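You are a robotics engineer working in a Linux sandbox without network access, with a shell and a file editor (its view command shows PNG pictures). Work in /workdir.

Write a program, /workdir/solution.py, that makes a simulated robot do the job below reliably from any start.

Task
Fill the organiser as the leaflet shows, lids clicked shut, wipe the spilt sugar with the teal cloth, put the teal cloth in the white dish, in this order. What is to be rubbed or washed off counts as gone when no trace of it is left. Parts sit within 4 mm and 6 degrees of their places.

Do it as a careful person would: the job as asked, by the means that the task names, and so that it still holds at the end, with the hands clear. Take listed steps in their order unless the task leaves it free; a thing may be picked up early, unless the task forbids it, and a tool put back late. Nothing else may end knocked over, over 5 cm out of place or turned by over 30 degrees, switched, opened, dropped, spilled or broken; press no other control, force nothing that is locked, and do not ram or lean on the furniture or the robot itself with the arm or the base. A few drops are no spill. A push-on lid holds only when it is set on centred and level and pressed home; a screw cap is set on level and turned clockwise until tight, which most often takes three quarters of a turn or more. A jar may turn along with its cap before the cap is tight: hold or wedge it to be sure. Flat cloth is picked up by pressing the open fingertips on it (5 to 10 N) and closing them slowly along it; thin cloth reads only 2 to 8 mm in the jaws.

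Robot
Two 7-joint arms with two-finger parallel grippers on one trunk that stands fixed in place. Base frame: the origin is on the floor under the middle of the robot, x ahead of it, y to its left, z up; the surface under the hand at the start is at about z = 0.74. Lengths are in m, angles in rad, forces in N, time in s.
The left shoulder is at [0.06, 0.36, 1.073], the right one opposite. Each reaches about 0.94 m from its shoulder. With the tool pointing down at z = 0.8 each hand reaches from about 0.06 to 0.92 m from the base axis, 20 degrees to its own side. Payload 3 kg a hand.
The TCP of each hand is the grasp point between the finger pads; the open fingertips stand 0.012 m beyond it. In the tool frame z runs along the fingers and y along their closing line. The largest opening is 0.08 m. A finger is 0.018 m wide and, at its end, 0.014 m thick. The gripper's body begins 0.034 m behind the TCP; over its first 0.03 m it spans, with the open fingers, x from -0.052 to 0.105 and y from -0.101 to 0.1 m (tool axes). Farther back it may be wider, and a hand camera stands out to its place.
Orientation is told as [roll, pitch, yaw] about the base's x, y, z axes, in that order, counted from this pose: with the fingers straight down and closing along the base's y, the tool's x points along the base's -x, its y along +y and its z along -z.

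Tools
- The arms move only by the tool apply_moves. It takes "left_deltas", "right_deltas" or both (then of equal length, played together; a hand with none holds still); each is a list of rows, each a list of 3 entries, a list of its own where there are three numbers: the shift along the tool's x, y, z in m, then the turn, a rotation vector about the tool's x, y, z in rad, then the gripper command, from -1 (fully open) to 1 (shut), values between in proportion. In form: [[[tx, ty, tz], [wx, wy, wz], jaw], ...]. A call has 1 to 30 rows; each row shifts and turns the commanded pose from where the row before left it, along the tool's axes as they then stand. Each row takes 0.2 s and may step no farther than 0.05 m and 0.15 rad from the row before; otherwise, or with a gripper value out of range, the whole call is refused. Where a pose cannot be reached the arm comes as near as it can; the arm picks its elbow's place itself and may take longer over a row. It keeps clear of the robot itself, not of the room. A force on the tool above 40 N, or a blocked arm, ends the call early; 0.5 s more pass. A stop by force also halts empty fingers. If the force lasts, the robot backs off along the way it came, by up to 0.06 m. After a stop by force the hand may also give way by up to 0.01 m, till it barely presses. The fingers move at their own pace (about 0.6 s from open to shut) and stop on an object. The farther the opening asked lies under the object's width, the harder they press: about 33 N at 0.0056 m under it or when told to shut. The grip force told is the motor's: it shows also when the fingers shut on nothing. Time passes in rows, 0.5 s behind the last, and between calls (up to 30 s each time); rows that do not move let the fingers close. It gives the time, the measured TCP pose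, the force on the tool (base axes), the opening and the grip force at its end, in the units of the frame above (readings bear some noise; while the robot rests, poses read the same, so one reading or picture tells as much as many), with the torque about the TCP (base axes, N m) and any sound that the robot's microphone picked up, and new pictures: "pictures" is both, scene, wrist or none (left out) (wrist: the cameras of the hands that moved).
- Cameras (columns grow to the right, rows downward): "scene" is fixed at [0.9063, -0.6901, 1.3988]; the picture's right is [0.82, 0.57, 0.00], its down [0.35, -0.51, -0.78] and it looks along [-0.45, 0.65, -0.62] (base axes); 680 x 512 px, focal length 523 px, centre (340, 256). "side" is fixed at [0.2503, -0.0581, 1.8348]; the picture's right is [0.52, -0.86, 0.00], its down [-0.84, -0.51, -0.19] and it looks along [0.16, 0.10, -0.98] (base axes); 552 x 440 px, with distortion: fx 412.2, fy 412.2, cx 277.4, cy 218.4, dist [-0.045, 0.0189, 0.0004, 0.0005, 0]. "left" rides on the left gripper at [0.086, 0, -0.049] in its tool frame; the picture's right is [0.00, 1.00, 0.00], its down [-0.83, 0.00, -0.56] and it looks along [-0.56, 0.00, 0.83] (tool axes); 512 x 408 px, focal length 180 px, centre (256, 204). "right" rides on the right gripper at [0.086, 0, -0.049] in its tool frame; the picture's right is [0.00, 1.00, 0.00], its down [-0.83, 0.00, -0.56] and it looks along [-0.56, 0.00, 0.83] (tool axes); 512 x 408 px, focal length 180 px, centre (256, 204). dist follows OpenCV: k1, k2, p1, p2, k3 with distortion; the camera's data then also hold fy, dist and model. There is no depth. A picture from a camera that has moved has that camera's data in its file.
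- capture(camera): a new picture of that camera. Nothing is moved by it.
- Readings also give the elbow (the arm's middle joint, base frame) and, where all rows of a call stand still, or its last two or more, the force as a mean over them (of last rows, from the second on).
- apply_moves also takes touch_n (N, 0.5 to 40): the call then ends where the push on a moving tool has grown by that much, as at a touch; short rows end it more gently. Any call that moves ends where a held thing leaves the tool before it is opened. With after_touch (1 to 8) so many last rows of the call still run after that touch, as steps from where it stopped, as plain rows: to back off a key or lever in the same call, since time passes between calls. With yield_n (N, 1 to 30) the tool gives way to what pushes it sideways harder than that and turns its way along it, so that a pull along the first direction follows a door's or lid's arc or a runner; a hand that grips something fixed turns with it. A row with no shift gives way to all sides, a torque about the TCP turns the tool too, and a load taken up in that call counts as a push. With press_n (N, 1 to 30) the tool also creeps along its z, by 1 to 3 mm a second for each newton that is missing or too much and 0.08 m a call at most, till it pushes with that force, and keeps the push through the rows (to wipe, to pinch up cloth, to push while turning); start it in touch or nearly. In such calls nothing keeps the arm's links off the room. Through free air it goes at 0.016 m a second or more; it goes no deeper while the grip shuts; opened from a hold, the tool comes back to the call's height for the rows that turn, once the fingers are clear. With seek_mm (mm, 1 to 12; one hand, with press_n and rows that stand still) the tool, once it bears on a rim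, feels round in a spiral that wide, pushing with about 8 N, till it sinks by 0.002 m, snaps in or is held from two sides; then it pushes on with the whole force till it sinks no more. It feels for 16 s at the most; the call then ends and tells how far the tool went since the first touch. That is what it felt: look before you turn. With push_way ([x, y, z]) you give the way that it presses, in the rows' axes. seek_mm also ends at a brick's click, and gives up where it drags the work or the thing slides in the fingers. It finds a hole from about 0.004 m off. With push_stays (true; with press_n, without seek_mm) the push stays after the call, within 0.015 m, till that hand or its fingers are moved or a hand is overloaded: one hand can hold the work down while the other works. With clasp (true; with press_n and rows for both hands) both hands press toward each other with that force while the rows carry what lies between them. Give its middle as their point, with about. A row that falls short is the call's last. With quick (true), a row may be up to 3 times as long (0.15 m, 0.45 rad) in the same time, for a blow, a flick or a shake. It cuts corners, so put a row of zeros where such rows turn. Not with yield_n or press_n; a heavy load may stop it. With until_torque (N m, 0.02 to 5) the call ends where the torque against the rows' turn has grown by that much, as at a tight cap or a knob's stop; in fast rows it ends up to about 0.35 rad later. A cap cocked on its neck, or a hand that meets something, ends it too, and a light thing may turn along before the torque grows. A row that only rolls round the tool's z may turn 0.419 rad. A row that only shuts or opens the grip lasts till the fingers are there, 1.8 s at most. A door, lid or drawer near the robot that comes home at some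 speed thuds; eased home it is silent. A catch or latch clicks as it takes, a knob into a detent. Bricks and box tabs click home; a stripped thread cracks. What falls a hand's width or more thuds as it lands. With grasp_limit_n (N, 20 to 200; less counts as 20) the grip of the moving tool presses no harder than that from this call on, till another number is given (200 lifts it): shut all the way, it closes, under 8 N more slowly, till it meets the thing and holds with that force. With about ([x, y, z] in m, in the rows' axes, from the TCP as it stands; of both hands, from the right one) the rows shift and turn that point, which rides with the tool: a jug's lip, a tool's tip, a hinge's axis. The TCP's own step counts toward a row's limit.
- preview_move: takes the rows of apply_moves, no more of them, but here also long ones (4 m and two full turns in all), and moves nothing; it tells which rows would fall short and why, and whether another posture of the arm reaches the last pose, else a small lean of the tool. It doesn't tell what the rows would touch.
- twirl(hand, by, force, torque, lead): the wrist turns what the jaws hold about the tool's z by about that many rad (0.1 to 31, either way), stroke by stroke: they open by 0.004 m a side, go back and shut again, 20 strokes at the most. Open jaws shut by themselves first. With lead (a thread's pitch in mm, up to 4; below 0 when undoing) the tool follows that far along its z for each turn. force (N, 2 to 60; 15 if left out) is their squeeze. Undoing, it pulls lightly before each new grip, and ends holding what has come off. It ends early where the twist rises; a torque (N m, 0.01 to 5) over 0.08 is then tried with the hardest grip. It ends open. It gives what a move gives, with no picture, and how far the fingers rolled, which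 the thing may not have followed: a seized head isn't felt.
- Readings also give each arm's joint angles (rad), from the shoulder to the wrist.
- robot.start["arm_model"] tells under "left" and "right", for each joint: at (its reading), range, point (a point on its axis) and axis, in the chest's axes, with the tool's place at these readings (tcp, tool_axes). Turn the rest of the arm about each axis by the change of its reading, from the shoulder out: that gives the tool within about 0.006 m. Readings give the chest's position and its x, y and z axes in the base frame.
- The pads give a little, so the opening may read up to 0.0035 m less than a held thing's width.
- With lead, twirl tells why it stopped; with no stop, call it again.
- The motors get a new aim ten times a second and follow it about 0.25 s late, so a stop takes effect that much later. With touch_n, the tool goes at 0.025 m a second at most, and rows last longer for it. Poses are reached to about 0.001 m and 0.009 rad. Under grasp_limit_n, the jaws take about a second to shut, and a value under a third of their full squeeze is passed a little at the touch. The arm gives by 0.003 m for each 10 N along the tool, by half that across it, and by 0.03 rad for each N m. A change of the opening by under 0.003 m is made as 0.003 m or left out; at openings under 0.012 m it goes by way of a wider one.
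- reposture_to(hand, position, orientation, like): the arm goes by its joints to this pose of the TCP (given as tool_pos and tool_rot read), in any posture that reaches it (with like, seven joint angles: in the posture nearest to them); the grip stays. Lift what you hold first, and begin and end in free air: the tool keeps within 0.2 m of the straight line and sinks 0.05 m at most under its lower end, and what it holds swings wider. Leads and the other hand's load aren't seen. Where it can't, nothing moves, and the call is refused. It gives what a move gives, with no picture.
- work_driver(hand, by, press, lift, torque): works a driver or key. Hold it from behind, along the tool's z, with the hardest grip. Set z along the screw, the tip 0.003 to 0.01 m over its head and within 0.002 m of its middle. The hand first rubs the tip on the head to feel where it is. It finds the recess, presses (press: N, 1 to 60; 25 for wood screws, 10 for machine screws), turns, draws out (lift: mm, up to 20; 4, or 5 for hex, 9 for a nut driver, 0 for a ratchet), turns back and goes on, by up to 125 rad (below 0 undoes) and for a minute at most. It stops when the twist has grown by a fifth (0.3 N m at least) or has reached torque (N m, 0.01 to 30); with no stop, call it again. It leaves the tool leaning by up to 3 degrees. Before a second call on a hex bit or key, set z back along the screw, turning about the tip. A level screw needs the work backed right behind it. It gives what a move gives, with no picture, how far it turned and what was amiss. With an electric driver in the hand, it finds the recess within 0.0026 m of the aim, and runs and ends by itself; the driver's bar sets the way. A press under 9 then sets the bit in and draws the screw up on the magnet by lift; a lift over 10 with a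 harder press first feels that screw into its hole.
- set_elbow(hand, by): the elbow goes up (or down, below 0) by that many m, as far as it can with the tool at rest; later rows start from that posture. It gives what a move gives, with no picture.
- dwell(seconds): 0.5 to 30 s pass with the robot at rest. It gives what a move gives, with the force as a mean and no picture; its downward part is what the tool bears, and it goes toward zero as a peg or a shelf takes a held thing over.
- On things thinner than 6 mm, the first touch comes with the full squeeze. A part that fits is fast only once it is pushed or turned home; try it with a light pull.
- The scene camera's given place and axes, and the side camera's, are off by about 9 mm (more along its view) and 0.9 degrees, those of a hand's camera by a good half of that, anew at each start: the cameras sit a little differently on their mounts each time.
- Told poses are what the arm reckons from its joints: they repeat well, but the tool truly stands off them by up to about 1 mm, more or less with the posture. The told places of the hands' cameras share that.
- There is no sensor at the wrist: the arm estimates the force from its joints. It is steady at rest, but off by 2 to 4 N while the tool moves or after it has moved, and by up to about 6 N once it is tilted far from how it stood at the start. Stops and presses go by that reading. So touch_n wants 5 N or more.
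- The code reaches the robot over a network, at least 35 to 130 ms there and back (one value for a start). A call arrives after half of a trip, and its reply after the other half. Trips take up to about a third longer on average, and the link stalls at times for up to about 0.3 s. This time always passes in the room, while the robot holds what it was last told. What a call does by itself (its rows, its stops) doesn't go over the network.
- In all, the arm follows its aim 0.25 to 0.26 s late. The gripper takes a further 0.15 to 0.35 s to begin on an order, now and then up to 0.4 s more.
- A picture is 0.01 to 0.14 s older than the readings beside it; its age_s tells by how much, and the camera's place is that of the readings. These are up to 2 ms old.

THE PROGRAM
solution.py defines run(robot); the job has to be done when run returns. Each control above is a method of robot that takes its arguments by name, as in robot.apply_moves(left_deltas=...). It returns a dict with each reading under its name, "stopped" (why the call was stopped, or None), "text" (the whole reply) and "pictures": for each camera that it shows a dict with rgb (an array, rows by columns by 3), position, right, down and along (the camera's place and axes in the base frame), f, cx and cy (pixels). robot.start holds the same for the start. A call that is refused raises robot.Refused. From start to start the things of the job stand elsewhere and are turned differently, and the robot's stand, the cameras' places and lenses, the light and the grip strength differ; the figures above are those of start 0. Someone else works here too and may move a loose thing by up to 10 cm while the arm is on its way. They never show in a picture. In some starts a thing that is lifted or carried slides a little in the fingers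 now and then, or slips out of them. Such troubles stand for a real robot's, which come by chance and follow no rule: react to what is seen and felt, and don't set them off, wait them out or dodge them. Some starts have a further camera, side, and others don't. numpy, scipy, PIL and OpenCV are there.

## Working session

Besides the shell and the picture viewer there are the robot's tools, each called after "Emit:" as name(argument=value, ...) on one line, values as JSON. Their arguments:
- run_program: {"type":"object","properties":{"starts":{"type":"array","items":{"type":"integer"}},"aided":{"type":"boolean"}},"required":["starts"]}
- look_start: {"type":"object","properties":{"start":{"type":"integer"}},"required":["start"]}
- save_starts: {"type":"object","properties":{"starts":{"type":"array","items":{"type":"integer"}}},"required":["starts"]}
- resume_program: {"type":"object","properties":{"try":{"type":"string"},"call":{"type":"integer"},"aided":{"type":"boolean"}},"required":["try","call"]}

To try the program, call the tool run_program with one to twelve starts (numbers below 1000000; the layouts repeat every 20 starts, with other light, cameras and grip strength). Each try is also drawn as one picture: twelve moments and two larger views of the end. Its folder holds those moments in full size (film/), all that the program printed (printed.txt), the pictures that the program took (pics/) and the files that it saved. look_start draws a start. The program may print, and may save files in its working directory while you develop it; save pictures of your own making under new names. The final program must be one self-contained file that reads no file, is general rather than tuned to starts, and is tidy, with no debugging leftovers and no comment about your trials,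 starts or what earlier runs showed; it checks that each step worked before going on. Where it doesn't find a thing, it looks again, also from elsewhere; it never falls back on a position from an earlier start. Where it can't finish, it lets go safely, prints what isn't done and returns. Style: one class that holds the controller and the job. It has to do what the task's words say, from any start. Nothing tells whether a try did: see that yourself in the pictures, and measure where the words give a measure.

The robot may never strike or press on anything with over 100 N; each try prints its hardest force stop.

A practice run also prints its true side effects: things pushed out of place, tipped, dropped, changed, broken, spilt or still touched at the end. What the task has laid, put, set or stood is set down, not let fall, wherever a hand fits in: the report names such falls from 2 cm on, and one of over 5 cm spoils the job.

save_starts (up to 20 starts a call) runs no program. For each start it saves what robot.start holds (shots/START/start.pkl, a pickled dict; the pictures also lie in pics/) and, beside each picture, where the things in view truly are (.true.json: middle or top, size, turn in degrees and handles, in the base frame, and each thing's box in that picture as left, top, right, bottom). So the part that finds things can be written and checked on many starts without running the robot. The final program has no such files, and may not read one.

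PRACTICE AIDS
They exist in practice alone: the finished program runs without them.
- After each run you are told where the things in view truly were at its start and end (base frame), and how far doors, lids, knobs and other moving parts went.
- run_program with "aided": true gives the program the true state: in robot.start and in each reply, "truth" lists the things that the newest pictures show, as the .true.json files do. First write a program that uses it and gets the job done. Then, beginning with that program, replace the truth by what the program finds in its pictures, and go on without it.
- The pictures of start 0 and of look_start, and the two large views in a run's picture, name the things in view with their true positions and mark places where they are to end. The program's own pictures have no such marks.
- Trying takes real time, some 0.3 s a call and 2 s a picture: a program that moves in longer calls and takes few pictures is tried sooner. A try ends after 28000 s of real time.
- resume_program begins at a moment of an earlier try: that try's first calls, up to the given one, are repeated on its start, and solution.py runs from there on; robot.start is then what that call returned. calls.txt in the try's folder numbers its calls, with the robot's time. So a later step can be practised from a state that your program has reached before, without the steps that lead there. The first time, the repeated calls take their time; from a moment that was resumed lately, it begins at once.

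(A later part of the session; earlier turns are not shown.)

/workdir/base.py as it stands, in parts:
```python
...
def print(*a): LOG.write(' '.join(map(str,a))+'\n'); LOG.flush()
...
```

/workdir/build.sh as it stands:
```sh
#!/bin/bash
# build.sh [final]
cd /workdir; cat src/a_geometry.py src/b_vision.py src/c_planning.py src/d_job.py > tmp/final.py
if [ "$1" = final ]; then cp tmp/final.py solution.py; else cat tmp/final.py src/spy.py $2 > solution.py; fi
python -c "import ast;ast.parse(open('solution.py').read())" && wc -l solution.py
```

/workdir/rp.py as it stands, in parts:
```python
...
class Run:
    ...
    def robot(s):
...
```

```bash
cd /workdir; cat src/d_job.py | sed -n 1,340p
```

```text
# -------------------------------------------------------------------------- the job

OVERVIEW = (((0.42, 0.30, 1.15), 0.55), ((0.60, 0.28, 1.15), 0.45), ((0.50, 0.18, 1.17), 0.0),
            ((0.47, 0.0, 1.15), 0.45))
OVERVIEW_TURNS = (0, 0.5, -0.5)
DEMANDS = (SURE, CONVINCING, CONVINCING, FAINT)  # the evidence needed, search after search
FIVE_SIDES = ((-1.5, 0.1, 0.30), (-0.7, 0.5, 0.26), (0, 0, 0.26), (0.7, 0.5, 0.30),
              (1.5, 0.1, 0.28))
THREE_SIDES = ((-0.9, 0.3, 0.28), (0, 0.3, 0.28), (0.9, 0.3, 0.28))
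FROM_HIGH = ((-1.4, 0.05, 0.34), (-0.5, 0.55, 0.31), (0.3, 0.05, 0.34), (1.4, 0.05, 0.34))
PAST_CLOTH = ((-0.055, -0.05, 0), (-0.11, 0, 0), (-0.055, 0.05, 0))
SEARCH_ORDER = ("leaflet", "dish", "cloth", "cover", "holder", "pack", "flask", "soy", "vinegar",
                "pot", "cap")
PRESSES = ((12, 0.001), (22, 0.001), (32, 0.001), (40, 0.001), (40, 0.003))
SHAKES = ((0.12, 0), (-0.12, 0.004), (0.2, 0.012), (-0.2, 0.012), (0.2, 0.012), (-0.2, 0.012))
IN_HAND = (0.002, 0.0005, 0.003, 0.003, 0.03, 0.003)
ON_MOUNT = (0.001, 0.001, 0.001, 0.002, 0.002, 0.002)
PARKED_JOINTS = [-0.67, -0.6, 0, 2.6, 0, 1.2, -0.67]
ATTEMPTS = 12
STEPS = {**{name: f"fit the {name}" for name in PARTS}, "sugar": "wipe up the sugar",
         "cloth": "put the cloth in the dish"}


class Job:
    """Drives the robot through the job. One hand works at a time; the other is parked."""

    def __init__(self, robot):
        self.robot = robot
        self.reading = robot.start
        self.hand = "left"
        self.openings = dict.fromkeys(HANDS, FULL_OPENING)
        self.mounts = dict.fromkeys(HANDS)
        self.table_colours = {hand: [] for hand in HANDS}
        self.table = None
        self.scene = {}
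        self.held = None
        self.heard_click = False
        self.searches = Counter()
        self.penalties = Counter()
        self.done = set()

    def run(self):
        try:
            self.survey()
            self.fill_organiser()
            self.wipe_up_sugar()
            self.put_cloth_in_dish()
        except (RuntimeError, self.robot.Refused) as problem:
            print(f"Stopped: {problem}.")
        try:
            self.let_go()
            self.park()
        except self.robot.Refused as problem:
            print(f"The hand could not be moved clear: {problem}")
        for name, step in STEPS.items():
            if name not in self.done:
                print(f"Not done: {step}.")

    # ---- moving

    def tool(self):
        roll, tilt, yaw = self.reading[f"{self.hand}_tool_rot"]
        return tool_pose(self.reading[f"{self.hand}_tool_pos"], yaw, tilt, roll)

    def width(self):
        return self.reading[f"{self.hand}_grip_width"]

    def jaw(self):
        return 1 - 2 * self.openings[self.hand] / FULL_OPENING

    def note(self, reading):
        self.reading = reading
        self.heard_click |= "snap" in reading["text"]

    def fell_short(self):
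        return "out of reach" in self.reading["text"]

    def play(self, rows, **options):
        """Play rows with the working hand; False if they were stopped."""
        for first in range(0, len(rows), 30):
            options[f"{self.hand}_deltas"] = rows[first:first + 30]
            self.note(self.robot.apply_moves(**options))
            if self.reading["stopped"] or self.fell_short():
                return False
        return True

    def path(self, start, poses, pace, turn_pace=0.14):
        path = [start]
        for pose in poses:
            path += waypoints(self.hand, path[-1], pose, pace, turn_pace)
        return path

    def move(self, *poses, pace=0.04, **options):
        """Go through poses on straight lines; False if stopped."""
        path = self.path(self.tool(), poses, pace)
        return self.play(deltas(path + path[-1:], self.jaw()), **options)

    def lift(self, height):
        return self.move(raised(self.tool(), height), pace=0.02)

    def lower(self, start, pose, slow):
        """Come straight down on a pose, slowly over the last part; True if something was met."""
        height = start[2, 3] - pose[2, 3]
        over = raised(pose, height)
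        path = self.path(start, [over, over, raised(pose, min(slow, height))], 0.008)
        path += self.path(path[-1], [pose], 0.002)
        return not self.play(deltas(path, self.jaw()), touch_n=7)

    def set_opening(self, opening, **options):
        self.openings[self.hand] = opening
        self.play(deltas([np.eye(4)] * 2, self.jaw()), **options)

    def travel(self, end):
        """Go to a pose over the things on the table, low when loaded; False if it isn't reached."""
        if self.held:
            load = transform(self.held.pose, SHAPES[self.held.shape].points[::3])
            way = route(terrain_of(self.scene, self.held.name), self.table, self.hand, self.tool(),
                        end, np.vstack([hand_points(self.width()), load]), TABLE)
            if not self.can_follow(way):
                return False
        else:
            way = route(terrain_of(self.scene), None, self.hand, self.tool(), end,
                        hand_points(FULL_OPENING), ABOVE_PARTS)
        return self.move(*way) and np.linalg.norm((self.tool() - end)[:3, 3]) < 0.015

    def park(self):
        """Move the working hand aside and, if its arm has wound up, unwind it."""
        side = HANDS[self.hand]
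        place = (0.34, 0.58 * side, 1.10)
        if not (there := self.travel(tool_pose(place))):
            self.lift(max(0, place[2] - self.tool()[2, 3]))
        if not there or self.wound_up():
            self.note(self.robot.reposture_to(
                hand=self.hand, position=list(place), orientation=[0, 0, 0],
                like=PARKED_JOINTS))

    def wound_up(self):
        angles = self.reading[f"{self.hand}_joint angles"]
        return abs(angles[2]) > 0.7 or abs(angles[4]) > 1.2 or angles[5] < 0

    def free_hands(self):
        """The hands that may move, the working one first."""
        return [self.hand] + [hand for hand in HANDS if hand != self.hand and not self.held]

    def use(self, hand):
        if not self.held and (hand != self.hand or self.wound_up() or self.fell_short()):
            self.park()
            self.hand = hand

    def can_follow(self, poses):
        """Whether the arm can lead the tool through some poses."""
        path = np.array(self.path(self.tool(), poses, 0.25, 0.9))
        kept = np.linspace(0, len(path) - 1, min(31, len(path)), dtype=int)
        rows = deltas(path[kept], self.jaw())
        return "fall short" not in self.robot.preview_move(**{f"{self.hand}_deltas": rows})["text"]

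    def reaches(self, *poses):
        """Whether the arm can come down on each of the poses in turn."""
        way = [step for pose in poses for step in (raised(pose, 0.12), pose, raised(pose, 0.12))]
        return self.can_follow(way[:-1])

    def choose(self, plans):
        """The cheapest plan that the arm can follow, with its hand made ready; or else None."""
        for _ in range(20):
            if not plans:
                break
            best = min(plans, key=lambda plan: plan.cost + self.penalties[plan.key]
                       + 0.3 * (plan.hand != self.hand))
            self.use(best.hand)
            if not self.reaches(best.pick):
                plans = [plan for plan in plans if plan.pick is not best.pick]
            elif not self.reaches(best.pick, best.place):
                plans = [plan for plan in plans if plan.place is not best.place]
            else:
                return best
            self.penalties[best.key] += 0.5
        return None

    # ---- looking

    def look(self):
        picture = self.robot.capture(camera=self.hand)["pictures"][self.hand]
        colours = self.table_colours[self.hand]
        if (colour := table_colour(picture["rgb"])) is not None:
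            colours.append(colour)
        colours = np.array(colours or [TABLE_COLOUR])
        balance = np.median(colours / colours[:, 1:2], axis=0) * colours[-1, 1]
        view = make_view(self.hand, picture, balance, self.tool(), self.width(),
                         self.mounts[self.hand])
        if self.held and self.held.name == "cloth":
            cloth = view.odds[..., [CHANNEL["teal"], CHANNEL["black"]]].max(axis=-1) > 150
            view.clear[cv2.dilate(np.uint8(cloth), None, iterations=4) > 0] = 0
        return view

    def look_from(self, poses):
        views = []
        for pose in poses:
            self.travel(pose)
            views.append(self.look())
        return views

    def look_round(self, point, angles=THREE_SIDES):
        aside = 0.55 if self.held else 0
        return self.look_from(viewpoints(terrain_of(self.scene), self.hand, point, angles, aside))

    def overview(self, turn):
        """Pictures of the whole table from high up, with both cameras."""
        views = []
        for hand in self.free_hands():
            self.use(hand)
            for camera, tilt in OVERVIEW:
                pose = tool_pose((0, 0, 0), turn * HANDS[hand], tilt)
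                camera = np.multiply(camera, (1, HANDS[hand], 1))
                views += self.look_from([shifted(pose, camera - (pose @ CAMERA_MOUNT)[:3, 3])])
        return views

    def survey(self):
        """Calibrate both cameras and find the table and everything on it."""
        for self.hand in HANDS:
            self.park()
        views = []
        for turn in OVERVIEW_TURNS:
            views += self.overview(turn)
            self.table = table_outline(views)
            if (all(self.recognise(name, views, self.table, 0) for name in ("leaflet", "tray"))
                    and all(self.calibrate(hand, views) for hand in self.free_hands())):
                break
        else:
            raise RuntimeError("the organiser's tray was not found")
        self.table = table_outline(views)
        for name in [name for name in SEARCH_ORDER if not self.recognise(name, views, self.table)]:
            self.locate(name)

    def calibrate(self, hand, overview):
        """Find how a camera sits on its mount from the tray's edges; False if they don't fit."""
        self.use(hand)
        views = self.look_round(self.scene["tray"][:3, 3], FIVE_SIDES)
        views += [view for view in overview if view.hand == hand]
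        scene, mount = self.scene, SimpleNamespace(camera=np.eye(4), tool=np.mean(
            [inverse(view.told) @ view.tool for view in views], axis=0))
        for view in views:
            view.pose = view.told
        for reaches in ((10, 8, 6, 4, 3), (4, 3, 2, 2)):
            scene, step = fit_scene(views, scene, {"tray": (0.02, 0.02, 0, 0, 0, 0.1)}, reaches,
                                    camera_slack=(0.01,) * 6)
            mount.camera = mount.camera @ step
            for view in views:
                correct_view(view, mount)
        if edge_hits(views, "tray", scene).mean() < 0.3:
            return False
        self.scene, self.mounts[hand] = scene, mount
        return True

    def recognise(self, name, views, area, least=CONVINCING):
        """Put a thing into the scene where the views show it best; False if they don't."""
        others = {other: pose for other, pose in self.scene.items() if other != name}
        if name == "cloth":
            found = [(1, find_cloth(views, area.mean(axis=0), np.ptp(area, axis=0).max()))]
        else:
            views = [unexplained(view, others) for view in views]
            finder = find_fallen if name in PARTS and self.searches[name] else find_standing
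            found = finder(views, name, others, self.table, area)
        score, pose = max(found, key=lambda entry: entry[0], default=(0, None))
        if score <= least or pose is None:
            return False
        self.scene[name] = pose
        return True

    def locate(self, name):
        """Look for a thing round its last place and, failing that, all over the table."""
        self.searches[name] += 1
        if name in self.scene and self.searches[name] % 4 and self.look_closely(name, SURE):
            return
        for turn, least in zip(OVERVIEW_TURNS, DEMANDS[1:]):
            self.recognise(name, self.overview(turn), self.table, FAINT)
            if name in self.scene and self.look_closely(name, least):
                return
        raise RuntimeError(f"the {name} was not found")

    def look_closely(self, name, least):
        """Look for a thing, and at its neighbours, from high round its last place."""
        views, model = [], SHAPES[name]
        for _ in range(2):
            point = np.append(transform(self.scene[name], model.centre)[:2], TABLE + 0.03)
            self.use(min(HANDS, key=lambda hand: np.linalg.norm(point - SHOULDERS[hand])
                         + 0.2 * (hand != self.hand)))
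            views += self.look_round(point, FROM_HIGH)
            area = point[:2] + np.array([[-1], [1]]) * (model.radius + 0.16)
            if not views or not self.recognise(name, views, area, least):
                return False
            if np.linalg.norm((transform(self.scene[name], model.centre) - point)[:2]) < 0.07:
                break
        self.find_missing(views, name)
        return True

    def confirm(self, views, name, shift):
        """The evidence in some views that a thing still rests about where the scene has it."""
        return refit(views, name, self.scene, resting_slack(name, self.scene[name], shift))[0]

    def find_missing(self, views, found):
        """Look for the parts that should show plainly in the views and don't; True if any."""
        missing = []
        for name in self.scene.keys() & PARTS.keys() - {found}:
            pose = self.scene[name]
            points = transform(pose, SHAPES[name].points[::20])
            others = {other: place for other, place in self.scene.items() if other != name}
            plain = [view for view in views if in_sight(view, points, others).mean() > 0.7
                     and np.linalg.norm(pose[:3, 3] - view.pose[:3, 3]) < 0.45]
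            if plain and self.searches[name] < 2 and self.confirm(plain, name, 0.002) < FAINT:
                missing.append(name)
        for name in sorted(missing):
            self.locate(name)
        return bool(missing)

    def look_at_tray(self):
        """A picture whose camera and tool are placed by the tray's edges in it."""
        view = self.look()
        step = fit_scene([view], self.scene, {"tray": FIXED}, (4, 3, 2, 2), ON_MOUNT)[1]
        view.tool = view.pose @ step @ inverse(view.pose) @ view.tool
        view.pose = view.pose @ step
        return view

    # ---- the organiser

    def seated(self, name):
        error = inverse(seat_of(self.scene, name)) @ self.scene[name]
        turn = SHAPES[name].turn and wrapped(heading(error), SHAPES[name].turn)
        return (np.linalg.norm(transform(error, SHAPES[name].centre) - SHAPES[name].centre) < 0.004
                and error[2, 2] > 0.996 and abs(turn) < 0.08)

    def next_part(self):
        """The first part in the leaflet's order that is still to be fitted, or else None."""
        self.done = {name for name in self.done if self.seated(name)}
        return next((name for name in PARTS if name not in self.done), None)

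    def fill_organiser(self):
        attempts = Counter()
        while name := self.next_part() or self.inspect_organiser():
```

```bash
cd /workdir; cat src/d_job.py | sed -n 340,660p
```

```text
        while name := self.next_part() or self.inspect_organiser():
            attempts[name] += 1
            if attempts[name] > ATTEMPTS:
                raise RuntimeError(f"the {name} would not go into its place")
            if not self.seated(name):
                self.bring_on(name)
            if self.seated(name) and (PARTS[name].press is None or self.press_home(name)):
                self.done.add(name)

    def bring_on(self, name):
        """Take a part to its seat or, if that can't be done, to where it lies better."""
        if plan := (self.choose(seat_plans(self.scene, name))
                    or self.choose(relay_plans(self.scene, self.table, name))
                    or self.choose(relay_plans(self.scene, self.table, name, tipped=True))):
            if self.transfer(plan):
                return
            self.penalties[plan.key] += 1
        elif self.penalties[name] % 3 < 2 and (plan := self.choose(rough_plans(self.scene, name))):
            self.penalties.update({name: 1, plan.key: 2})
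            if self.approach(plan):
                self.grasp(plan)
        else:
            self.penalties[name] += 1
            self.drag(name)
        self.let_go()
        self.locate(name)

    def drag(self, name):
        """Draw a part that can't be taken where it lies a little way into the open."""
        if plan := self.choose(drag_plans(self.scene, self.table, name)):
            self.penalties[plan.key] += 3
            self.openings[self.hand] = 0
            if self.travel(raised(plan.pick, 0.04)):
                if self.lower(self.tool(), raised(plan.pick, -0.012), 0.024):
                    self.move(shifted(self.tool(), (plan.place - plan.pick)[:3, 3]), pace=0.005,
                              press_n=5)
                self.lift(0.1)

    def transfer(self, plan):
        """Take a part and set it down as planned; False if a step of that failed."""
        name = plan.name
        goal = plan.place @ inverse(plan.pick) @ self.scene[name]
        if not (self.approach(plan) and self.grasp(plan)):
            return False
        self.heard_click = False
        if plan.seat and (base := PARTS[name].base) != "tray":
            goal = shifted(goal, (self.scene[base] - seat_of(self.scene, base))[:3, 3] * (1, 1, 0))
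        return self.set_down(goal, PARTS[name].sink * plan.seat) and self.release(goal)

    def approach(self, plan):
        """Bring the open fingers round a part by sight; False if it isn't where it was."""
        name, views = plan.name, []
        in_part = inverse(self.scene[name]) @ plan.pick
        top = transform(self.scene[name], SHAPES[name].points)[:, 2].max()
        low = top + 0.026 - plan.pick[2, 3]
        self.openings[self.hand] = plan.hold.wide
        for go, height in ((self.travel, low + 0.08), (self.move, low)):
            if not go(raised(self.scene[name] @ in_part, height)):
                return False
            views.append(self.look())
            slack = resting_slack(name, self.scene[name], 0.003)
            score = refit(views[-1:], name, self.scene, slack, (7, 4, 3, 2))[0]
            if score < DEMANDS[min(3, self.searches[name])]:
                return False
            self.scene[name] = refit(views, name, self.scene, slack, (7, 4, 3, 2, 2))[1]
            if self.find_missing(views[-1:], name):
                return False
        return (self.reaches(plan.pick, plan.place)
                and not self.lower(views[-1].tool, self.scene[name] @ in_part, 0))

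    def grasp(self, plan):
        """Shut the fingers on a part and measure how it lies in them; False if it doesn't."""
        name = plan.name
        self.set_opening(0, grasp_limit_n=PARTS[name].squeeze)
        if abs(self.width() - plan.hold.width + 0.001) > min(0.005, 0.7 * plan.hold.width):
            self.set_opening(plan.hold.wide)
            return False
        view, look = self.look(), "squeezed pack" if name == "pack" else name
        scene = {look if other == name else other: pose for other, pose in self.scene.items()}
        slack = resting_slack(name, scene[look], 0.002)
        centred, moved = (refit([view], look, scene, np.multiply(slack, (along, 1, 1, 1, 1, 1)),
                                (7, 4, 3, 2, 2), pose_of(yaw=heading(view.tool)))
                          for along in (0, 1))
        scene[look] = moved[1] if moved[0] > 1.3 * centred[0] else centred[1]
        seen = refit([view], look, scene, IN_HAND, (3, 2, 2), view.tool)[1]
        self.held = SimpleNamespace(
            name=name, shape=look, hold=plan.hold, width=self.width(),
            pose=inverse(view.tool) @ scene[look], seen=inverse(view.tool) @ seen)
        return True

    def still_holding(self):
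        """Whether the load is still in the hand; if not, the hand rises clear of it."""
        if "left the tool" in self.reading["text"]:
            self.note(self.robot.dwell(seconds=1.5))
        if self.held and self.width() < 0.4 * self.held.width:
            name, self.held = self.held.name, None
            self.scene[name] = pose_of((*self.tool()[:2, 3], TABLE))
            self.lift(max(0, TABLE + 0.24 - self.tool()[2, 3]))
        return self.held is not None

    def measure_hold(self, view, gain):
        """Follow a part that has slid in the fingers, or swung, if that fits better by the gain."""
        held = self.held
        scene = {name: pose for name, pose in self.scene.items() if name != held.name}

        def best(swings, slack, axes):
            trials = [raised(view.tool @ pose_of(pitch=swing) @ held.seen, -slide)
                      for slide in (0, 0.005, 0.011) for swing in swings]
            fits = [refit([view], held.shape, {**scene, held.shape: pose}, slack, (8, 5, 3, 2, 2),
                          axes) for pose in trials]
            return max(fits, key=lambda entry: entry[0])

        kept = view.tool @ held.seen
        fits = [(evidence([view], held.shape, {**scene, held.shape: kept}), kept),
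                best([0], (0, 0, 0.003, 0, 0, 0), np.eye(4)),
                best([0, -0.1, 0.1], IN_HAND, view.tool)]
        (_, pose), _ = max(zip(fits, (1, 1.1, gain)), key=lambda entry: entry[0][0] / entry[1])
        held.pose = inverse(view.tool) @ pose @ inverse(held.seen) @ held.pose
        held.seen = inverse(view.tool) @ pose

    def set_down(self, goal, sink):
        """Lower the held part till it stands at a goal, sunk that deep; False if it doesn't."""
        held = self.held
        for gain in (1.35, 1.1, 1.1):
            there = self.travel(raised(goal @ inverse(held.pose), sink + 0.02))
            if not self.still_holding() or not there:
                return False
            view = self.look_at_tray() if sink else self.look()
            self.measure_hold(view, gain)
            place = goal @ inverse(held.pose)
            if np.linalg.norm((view.tool - place)[:2, 3]) > 0.006:
                continue
            self.lower(view.tool, raised(place, -0.005), sink + 0.009)
            if self.still_holding() and sink and self.tool()[2, 3] - place[2, 3] > 0.004:
                self.play(deltas([np.eye(4)] * 4, 1), press_n=10, seek_mm=4,
                          push_way=(-self.tool()[2, :3]).tolist())
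            if not self.still_holding():
                return False
            if not sink or self.tool()[2, 3] - place[2, 3] < 0.004:
                return True
            self.lift(sink + 0.02)
        return False

    def release(self, goal):
        """Open, make sure that the part has stayed behind, and rise; False if it isn't there."""
        held, start = self.held, self.tool()
        name, self.held = held.name, None
        self.set_opening(held.hold.narrow)
        for twist, push in SHAKES:
            self.move(raised(start, 0.008), pace=0.004)
            view = self.look_at_tray()
            slack = resting_slack(name, goal, 0.001)
            score, self.scene[name] = refit([view], name, {**self.scene, name: goal}, slack)
            higher = max(refit([view], name, {**self.scene, name: raised(goal, height)}, slack)[0]
                         for height in (0.008, 0.012, 0.017, 0.025, 0.033))
            if higher < score + 0.1:
                break
            self.move(raised(start, -push), pace=0.002, touch_n=35)
            self.move(self.tool() @ pose_of(yaw=twist), start)
        self.lift(0.05)
        return higher < score + 0.1 and score > CONVINCING

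    def let_go(self):
        """Stand whatever is held on a bare part of the table, and open the hand."""
        if not self.still_holding():
            return
        held = self.held
        place = resting_place(self.scene, self.table, self.hand, self.tool(), held)
        self.travel(raised(place, 0.03))
        if self.still_holding():
            tool = self.tool()
            self.lower(tool, raised(tool, place[2, 3] - tool[2, 3] - 0.02), 0.04)
            self.scene[held.name], self.held = self.tool() @ held.pose, None
            self.set_opening(held.hold.wide)

    def press_home(self, name):
        """Press a seated lid with the fingertips, harder each time; False if it doesn't click."""
        if not self.heard_click and (plan := self.choose(press_plans(self.scene, name))):
            self.penalties[plan.key] += 2
            self.openings[self.hand] = PARTS[name].press
            along = plan.pick[:3, 2]
            way = unit(-along[2] * along - (0, 0, 1))
            for force, pace in PRESSES if self.travel(raised(plan.pick, 0.02)) else ():
                self.move(raised(plan.pick, 0.003), pace=0.008)
                self.move(plan.pick, shifted(plan.pick, 0.02 * way), pace=pace, touch_n=force)
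                if self.heard_click:
                    break
            self.lift(0.05)
        if not self.heard_click:
            self.locate(name)
        return self.heard_click

    def inspect_organiser(self):
        """Look at the filled organiser from three sides; gives a part that is amiss, or None."""
        views = self.look_round(self.scene["tray"][:3, 3])
        for name in ("cover", "flask", "soy", "vinegar", "cap"):
            if self.confirm(views, name, 0.001) < CONVINCING:
                self.locate(name)
        return self.next_part()

    # ---- the cloth

    def take_cloth(self, goals):
        """Pinch up the cloth with a hand that can bring it to a goal; False if that failed."""
        self.locate("cloth")
        plan = (self.choose(cloth_plans(self.scene, goals))
                or self.choose(cloth_plans(self.scene, self.places_for_both_hands())))
        if plan is None:
            raise RuntimeError("the cloth can't be taken where it lies")
        self.penalties[plan.key] += 0.5
        self.openings[self.hand] = FULL_OPENING
        for height in (0.14, 0.07):
            if not (self.travel if height > 0.1 else self.move)(raised(plan.pick, height)):
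                return False
            pose = find_cloth([self.look()], plan.pick[:3, 3], 0.3)
            if pose is None or np.linalg.norm((pose - self.scene["cloth"])[:2, 3]) > 0.025:
                return False
        press = {"press_n": 8} if self.lower(self.tool(), plan.pick, 0.016) else {}
        self.openings[self.hand] = 0
        closing = [*np.linspace(-1, 1, 13)[1:].tolist(), 1, 1, 1]
        self.play([[[0, 0, 0], [0, 0, 0], jaw] for jaw in closing], grasp_limit_n=200, **press)
        self.lift(0.07)
        if self.width() < 0.003:
            return False
        self.held = SimpleNamespace(name="cloth", shape="gathered cloth", hold=plan.hold,
                                    pose=inverse(plan.hold.pose), width=0.005)
        return True

    def cloth_place(self, goals):
        """A tool pose at which the held cloth lies on one of the goals, or else None."""
        plans = [plan for plan in cloth_plans(self.scene, goals, held=True)
                 if plan.hand == self.hand]
        for plan in plans:
            plan.cost += 2 * (plan.hold is not self.held.hold)
        plan = self.choose(plans)
        return plan and plan.place

    def wipe_up_sugar(self):
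        middle = np.append(self.table.mean(axis=0), TABLE)
        searches = itertools.chain([self.look_round(middle)], map(self.overview, OVERVIEW_TURNS))
        spills = (largest_cluster(find_sugar(views, self.scene, self.table, middle, 1.0))
                  for views in searches)
        if (sugar := next((spill for spill in spills if len(spill) > 100), None)) is None:
            raise RuntimeError("the sugar was not found")
        frame = pose_of(sugar.mean(axis=0), yaw=heading(self.scene["tray"]))
        for _ in range(ATTEMPTS):
            if not (self.held or self.take_cloth([frame])):
                continue
            if (place := self.cloth_place([frame])) is None:
                raise RuntimeError("the sugar is out of reach")
            corners = lanes(terrain_of(self.scene, "cloth"), sugar, frame)
            if not self.rub([shifted(place, corner - frame[:3, 3]) for corner in corners]):
                continue
            views = self.look_from([raised(place @ pose_of(shift), 0.17) for shift in PAST_CLOTH])
            others = {name: pose for name, pose in self.scene.items() if name != "cloth"}
            traces = find_sugar(views, others, self.table, frame[:3, 3], 0.26)
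            self.still_holding()
            if len(traces) == 0:
                self.done.add("sugar")
                return
            sugar = traces
        raise RuntimeError("the sugar would not come off")

    def rub(self, poses):
        """Press the held cloth on the table and lead it through poses; False if cut short."""
        done = self.travel(raised(poses[0], 0.05)) and self.lower(self.tool(), poses[0], 0.016)
        if done and self.still_holding():
            level = self.tool()[2, 3] - poses[0][2, 3]
            done = self.move(*(raised(pose, level) for pose in poses[1:]), pace=0.015, press_n=6)
        self.lift(0.08)
        return self.still_holding() and done

    def places_for_both_hands(self):
        return [pose_of(spot) for spot in free_spots(terrain_of(self.scene, "cloth"), self.table,
                                                     BETWEEN_HANDS, BETWEEN_HANDS, 0.08, 1)]

    def put_cloth_in_dish(self):
        for _ in range(ATTEMPTS):
            goals = [self.scene["dish"] @ pose_of(yaw=yaw) for yaw in np.arange(4) * np.pi / 4]
            if not (self.held or self.take_cloth(goals)):
                continue
            if (place := self.cloth_place(goals)) is None:
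                if (place := self.cloth_place(self.places_for_both_hands())) is None:
                    break
                self.lay_cloth(place)
            elif self.dish_is_under(place) and self.lay_cloth(place):
                self.done.add("cloth")
                return
        raise RuntimeError("the cloth could not be laid in the dish")

    def dish_is_under(self, place):
        """Bring the cloth over a place and look whether the dish still stands there."""
        if not self.travel(raised(place, 0.12)) or not self.still_holding():
            return False
        before = self.scene["dish"]
        if self.confirm([self.look()], "dish", 0.002) < CONVINCING:
            self.locate("dish")
        return np.linalg.norm((self.scene["dish"] - before)[:2, 3]) < 0.01

    def lay_cloth(self, place):
        """Lay the held cloth down and let it go; False if it isn't seen there afterwards."""
        if not self.travel(raised(place, 0.05)) or not self.still_holding():
            return False
        self.lower(self.tool(), raised(place, 0.002), 0.02)
        self.set_opening(0.04)
        self.scene["cloth"], self.held = pose_of((*place[:2, 3], TABLE)), None
        self.lift(0.14)
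        pose = find_cloth([self.look()], place[:3, 3], 0.3)
        return pose is not None and np.linalg.norm((pose - place)[:2, 3]) < 0.025


def run(robot):
    Job(robot).run()
```

```bash
cd /workdir; grep -n "FAINT\|CONVINCING\|^SURE" src/[a-c]*.py | head; timeout 560 python tmp/ffa.py 033 034 035 2>&1 | tail -30
```

```text
src/b_vision.py:408:FAINT, CONVINCING, SURE = 0.2, 0.35, 0.52
033_58:cap:93:4 ev 0.13 [-36.6  79.7  16.7] tilt 112/180 top 0.0 6.8s BAD
033_60:cover:34:4 ev 0.54 [-1.   1.8 -1.5] tilt 7/6 top 0.0 10.1s 
```

```bash
cd /workdir; python - <<'E'
import ast,re,collections
src=''.join(open(f'src/{n}.py').read() for n in ('a_geometry','b_vision','c_planning','d_job'))
t=ast.parse(src)
defs=[]
for n in ast.walk(t):
    if isinstance(n,(ast.FunctionDef,ast.ClassDef)): defs.append(n.name)
for n in t.body:
    if isinstance(n,ast.Assign):
        for x in ast.walk(n.targets[0]):
            if isinstance(x,ast.Name): defs.append(x.id)
    if isinstance(n,(ast.Import,ast.ImportFrom)):
        defs+= [(a.asname or a.name).split('.')[0] for a in n.names]
c=collections.Counter(re.findall(r'\w+',src))
print([d for d in defs if c[d]<2])
print([n.name for n in t.body if isinstance(n,ast.ClassDef)])
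for n in ast.walk(t):
    if isinstance(n,ast.FunctionDef):
        stored={x.id for x in ast.walk(n) if isinstance(x,ast.Name) and isinstance(x.ctx,ast.Store)}|{a.arg for a in n.args.args}
        loaded={x.id for x in ast.walk(n) if isinstance(x,ast.Name) and isinstance(x.ctx,ast.Load)}
        u=stored-loaded-{'_','self'}
        if u: print(n.name,u)
E
sed -n 1,60p src/a_geometry.py
```

```text
['__init__']
['Job']
"""Fill the table organiser, wipe up the spilt sugar and put the cloth in the dish.

Everything is found with the two hand cameras, which are first calibrated on the
organiser's tray. Lengths are in metres and angles in radians. A pose is a 4 x 4
matrix; a thing's own frame has its origin in the middle of its underside.
"""

import functools
import itertools
from collections import Counter, defaultdict
from types import SimpleNamespace

import cv2
import numpy as np
from scipy.ndimage import map_coordinates, maximum_filter1d
from scipy.sparse.csgraph import connected_components
from scipy.spatial import ConvexHull, cKDTree
from scipy.spatial.transform import Rotation

# ---------------------------------------------------------------------------- poses

FINGERS_DOWN = np.diag([-1.0, 1.0, -1.0, 1.0])


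def pose_of(position=(0, 0, 0), roll=0.0, pitch=0.0, yaw=0.0):
    """Pose from a position and turns about the base's x, y and z axes."""
    pose = np.eye(4)
    pose[:3, :3] = Rotation.from_euler("xyz", [roll, pitch, yaw]).as_matrix()
    pose[:3, 3] = position
    return pose


def tool_pose(position, yaw=0.0, tilt=0.0, roll=0.0):
    """Pose of a hand that points down, leaning by tilt about its closing line."""
    return pose_of(position, roll, tilt, yaw) @ FINGERS_DOWN


def small_motion(step):
    """Pose from a shift and a rotation vector."""
    pose = np.eye(4)
    pose[:3, :3] = Rotation.from_rotvec(step[3:]).as_matrix()
    pose[:3, 3] = step[:3]
    return pose


def shifted(pose, shift):
    moved = pose.copy()
    moved[:3, 3] += shift
    return moved


def raised(pose, height):
    return shifted(pose, (0, 0, height))


def inverse(pose):
    return np.linalg.inv(pose)


def transform(pose, points):
```

```bash
cd /workdir; grep -n "def find_fallen" -A62 src/b_vision.py; cat tmp/sh.py; python an3.py 033_start58 | tail -30
```

```text
475:def find_fallen(views, name, scene, table, area):
476-    """Evidence and pose for the likeliest way in which a dropped part rests in an area."""
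477-    def fitted(pose, shift, reaches):
478-        return refit(views, name, {**scene, name: pose}, resting_slack(name, pose, shift), reaches)
479-
480-    def loosened(poses):
481-        for pose in poses:
482-            yield (fit := refit(views, name, {**scene, name: pose}, LOOSE, (9, 7, 5, 4, 3, 2, 2)))
483-            if (level := levelled(name, fit[1], heights)) is not None:
484-                yield fitted(level, 0.002, (3, 2))
485-
486-    def best(fits):
487-        kept = []
488-        for score, pose in sorted(fits, key=lambda fit: -merit(views, name, {**scene, name: fit[1]})
489-                                  * footing(name, fit[1], heights, floor)):
490-            if all(difference(name, pose, other) > 0.006 for _, other in kept):
491-                kept.append((score, pose))
492-        return kept[:3]
493-
494-    volume, heights, floor = volume_for(views, name, area, 0.2), heights_of(scene), floor_of(scene)
495-    allowed = open_ground(volume, views, scene, table, 0.03)
496-    allowed &= heights[cells_of(volume.grid)] < TABLE + 0.001
497-    seat, generator = seat_of(scene, name), np.random.default_rng(0)
498-    fits = [fitted(seat, 0.001, (4, 3, 2, 2))]
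499-    for turn in UPRIGHT + TOPPLED:
500-        poses = likely_poses(volume, name, rests(name, np.pi / 12, (turn,)), allowed, 3)
501-        fits += [fitted(pose, 0.01, (6, 4, 3, 2)) for pose in poses]
502-    fits += loosened([seat, *(rolled(name, pose, quarters) for quarters, pose in itertools.product(
503-        range(4), tumbled_poses(volume, name, 4)))])
504-    for spread in (0, 1, 1, 0.5):
505-        fits = best(fits)
506-        fits += loosened([rolled(name, pose, quarters, spread * generator.normal(size=6) * LOOSE)
507-                          for _, pose in fits for quarters in (0, 0, 1, 2, 3)])
508-    score, pose = best(fits)[0]
509-    return [(score * footing(name, pose, heights, floor), pose)]
510-
511-
512-def footing(name, pose, heights, floor):
513-    """1 for a pose that lies flat or leans on things; less if it floats or sinks into the floor."""
514-    points = transform(pose, SHAPES[name].points)
515-    below = heights[cells_of(points)]
516-    gap = (points[:, 2] - below)[(below > TABLE + 0.001) | lies_flat(pose)].min(initial=1)
517-    sunk = (floor[cells_of(points)] - points[:, 2]).max()
518-    return 0.5 + 0.5 * np.exp(-(max(0, gap - 0.002, sunk - 0.002) / 0.004) ** 2)
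519-
520-
521-def merit(views, name, scene):
522-    """How much of what the views show a part's pose explains, and how likely that pose is."""
523-    explained = (edge_hits(views, name, scene) - 0.27).sum() * colouring(views, name, scene)
524-    return (explained * (1 + 0.3 * np.tanh(top_likeness(views, name, scene)))
525-            * (1 + 0.05 * scene[name][2, 2] + 0.08 * lies_flat(scene[name])))
526-
527-
528-def top_likeness(views, name, scene):
529-    """Over 0 where the views show a part's top as its top, under 0 where as another face."""
530-    pose, total = scene[name], 0
531-    for view in views if name in TOP_MARKS else ():
532-        middle, border, ratio = TOP_MARKS[name]
533-        points = transform(pose, np.vstack([middle, border]))
534-        if (pose[:3, 2] @ unit(view.pose[:3, 3] - points[0]) > 0.3
535-                and in_sight(view, points, scene, own=name).all()):
536-            red = sample(view.image, project(view, points)[None])[0, :, 0] + 1
537-            total += 4 * np.log(red[:len(middle)].mean() / red[len(middle):].mean() / ratio)
# sh.py RUN:name:pic ... show pictures with the true pose drawn
exec(open('rp.py').read())
ims=[]
for arg in sys.argv[1:]:
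    run,name,i=arg.split(':'); R=Run(run.replace('_','_start')); i=int(i); v=R.view(i); sc=R.scene(i)
    if name in sc and name!='cloth':
        print(arg,'edges %.2f colour %.2f'%(edge_hits([v],name,sc).mean(),colouring([v],name,sc))); k=int(np.clip(0.12/SHAPES[name].radius,1,5))
        ims.append(draw(v,sc,[name],k,(name,400,400)))
    else: ims.append(cv2.resize(np.clip(v.image*1.2,0,255).astype(np.uint8),(502,400)))
cv2.imwrite('tmp/a.png',np.hstack(ims)[...,::-1])
== 033_start58  
   holder: INJ harsh@59/20 
   pack: INJ moving@107/36 pack t90@116/40 pack t90@124/44 ROUGH@126/44 pack t90@150/51 RELAY@150/51 
   cap: INJ moving@301/89 found cap 0.29 n FAIL err[-38.7 80.2 0.0] tilt 0/180@310/93 cap t180@327/101 cap t180@336/105 ROUGH@338/105 cap t180@359/112 RELAY@359/112 approach!@363/113 cap t180@372/117 RELAY@374/117 OUT OF REACH@378/117 approach!@378/117 OUT OF REACH@379/117 OUT OF REACH@381/118 OUT OF REACH@383/119 OUT OF REACH@385/120 OUT OF REACH@387/121 OUT OF REACH@388/121 OUT OF REACH@389/121 cap t179@398/125 cap t180@407/129 RELAY@407/129 release!@424/134 cap t90@433/138 release!@452/143 
   cloth: lay_cloth!@524/163
```

```bash
cd /workdir; python - <<'E'
p='src/d_job.py'; s=open(p).read()
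a='''        except (RuntimeError, self.robot.Refused) as problem:
            print(f"Stopped: {problem}.")
'''
b='''        except Exception as problem:  # whatever it is, the load has to be set down
            print(f"Stopped: {problem}.")
'''
assert a in s; open(p,'w').write(s.replace(a,b))
E
./build.sh final; cp solution.py tmp/final_v1.py; grep -n "open(\|pickle\|truth\|import os" solution.py; tail -5 solution.py; grep -n "#" solution.py | grep -v -- "----" | head -60
```

```text
1993 solution.py
        return pose is not None and np.linalg.norm((pose - place)[:2, 3]) < 0.025


def run(robot):
    Job(robot).run()
214:TOP_MARKS = {  # a top's middle and border, and the least ratio of their shares of red light
257:PARTS = {  # in the leaflet's order
397:COLOURS = {  # RGB in light and in shade, in a picture that is balanced on the table top
1349:DEMANDS = (SURE, CONVINCING, CONVINCING, FAINT)  # the evidence needed, search after search
1391:        except Exception as problem:  # whatever it is, the load has to be set down
```

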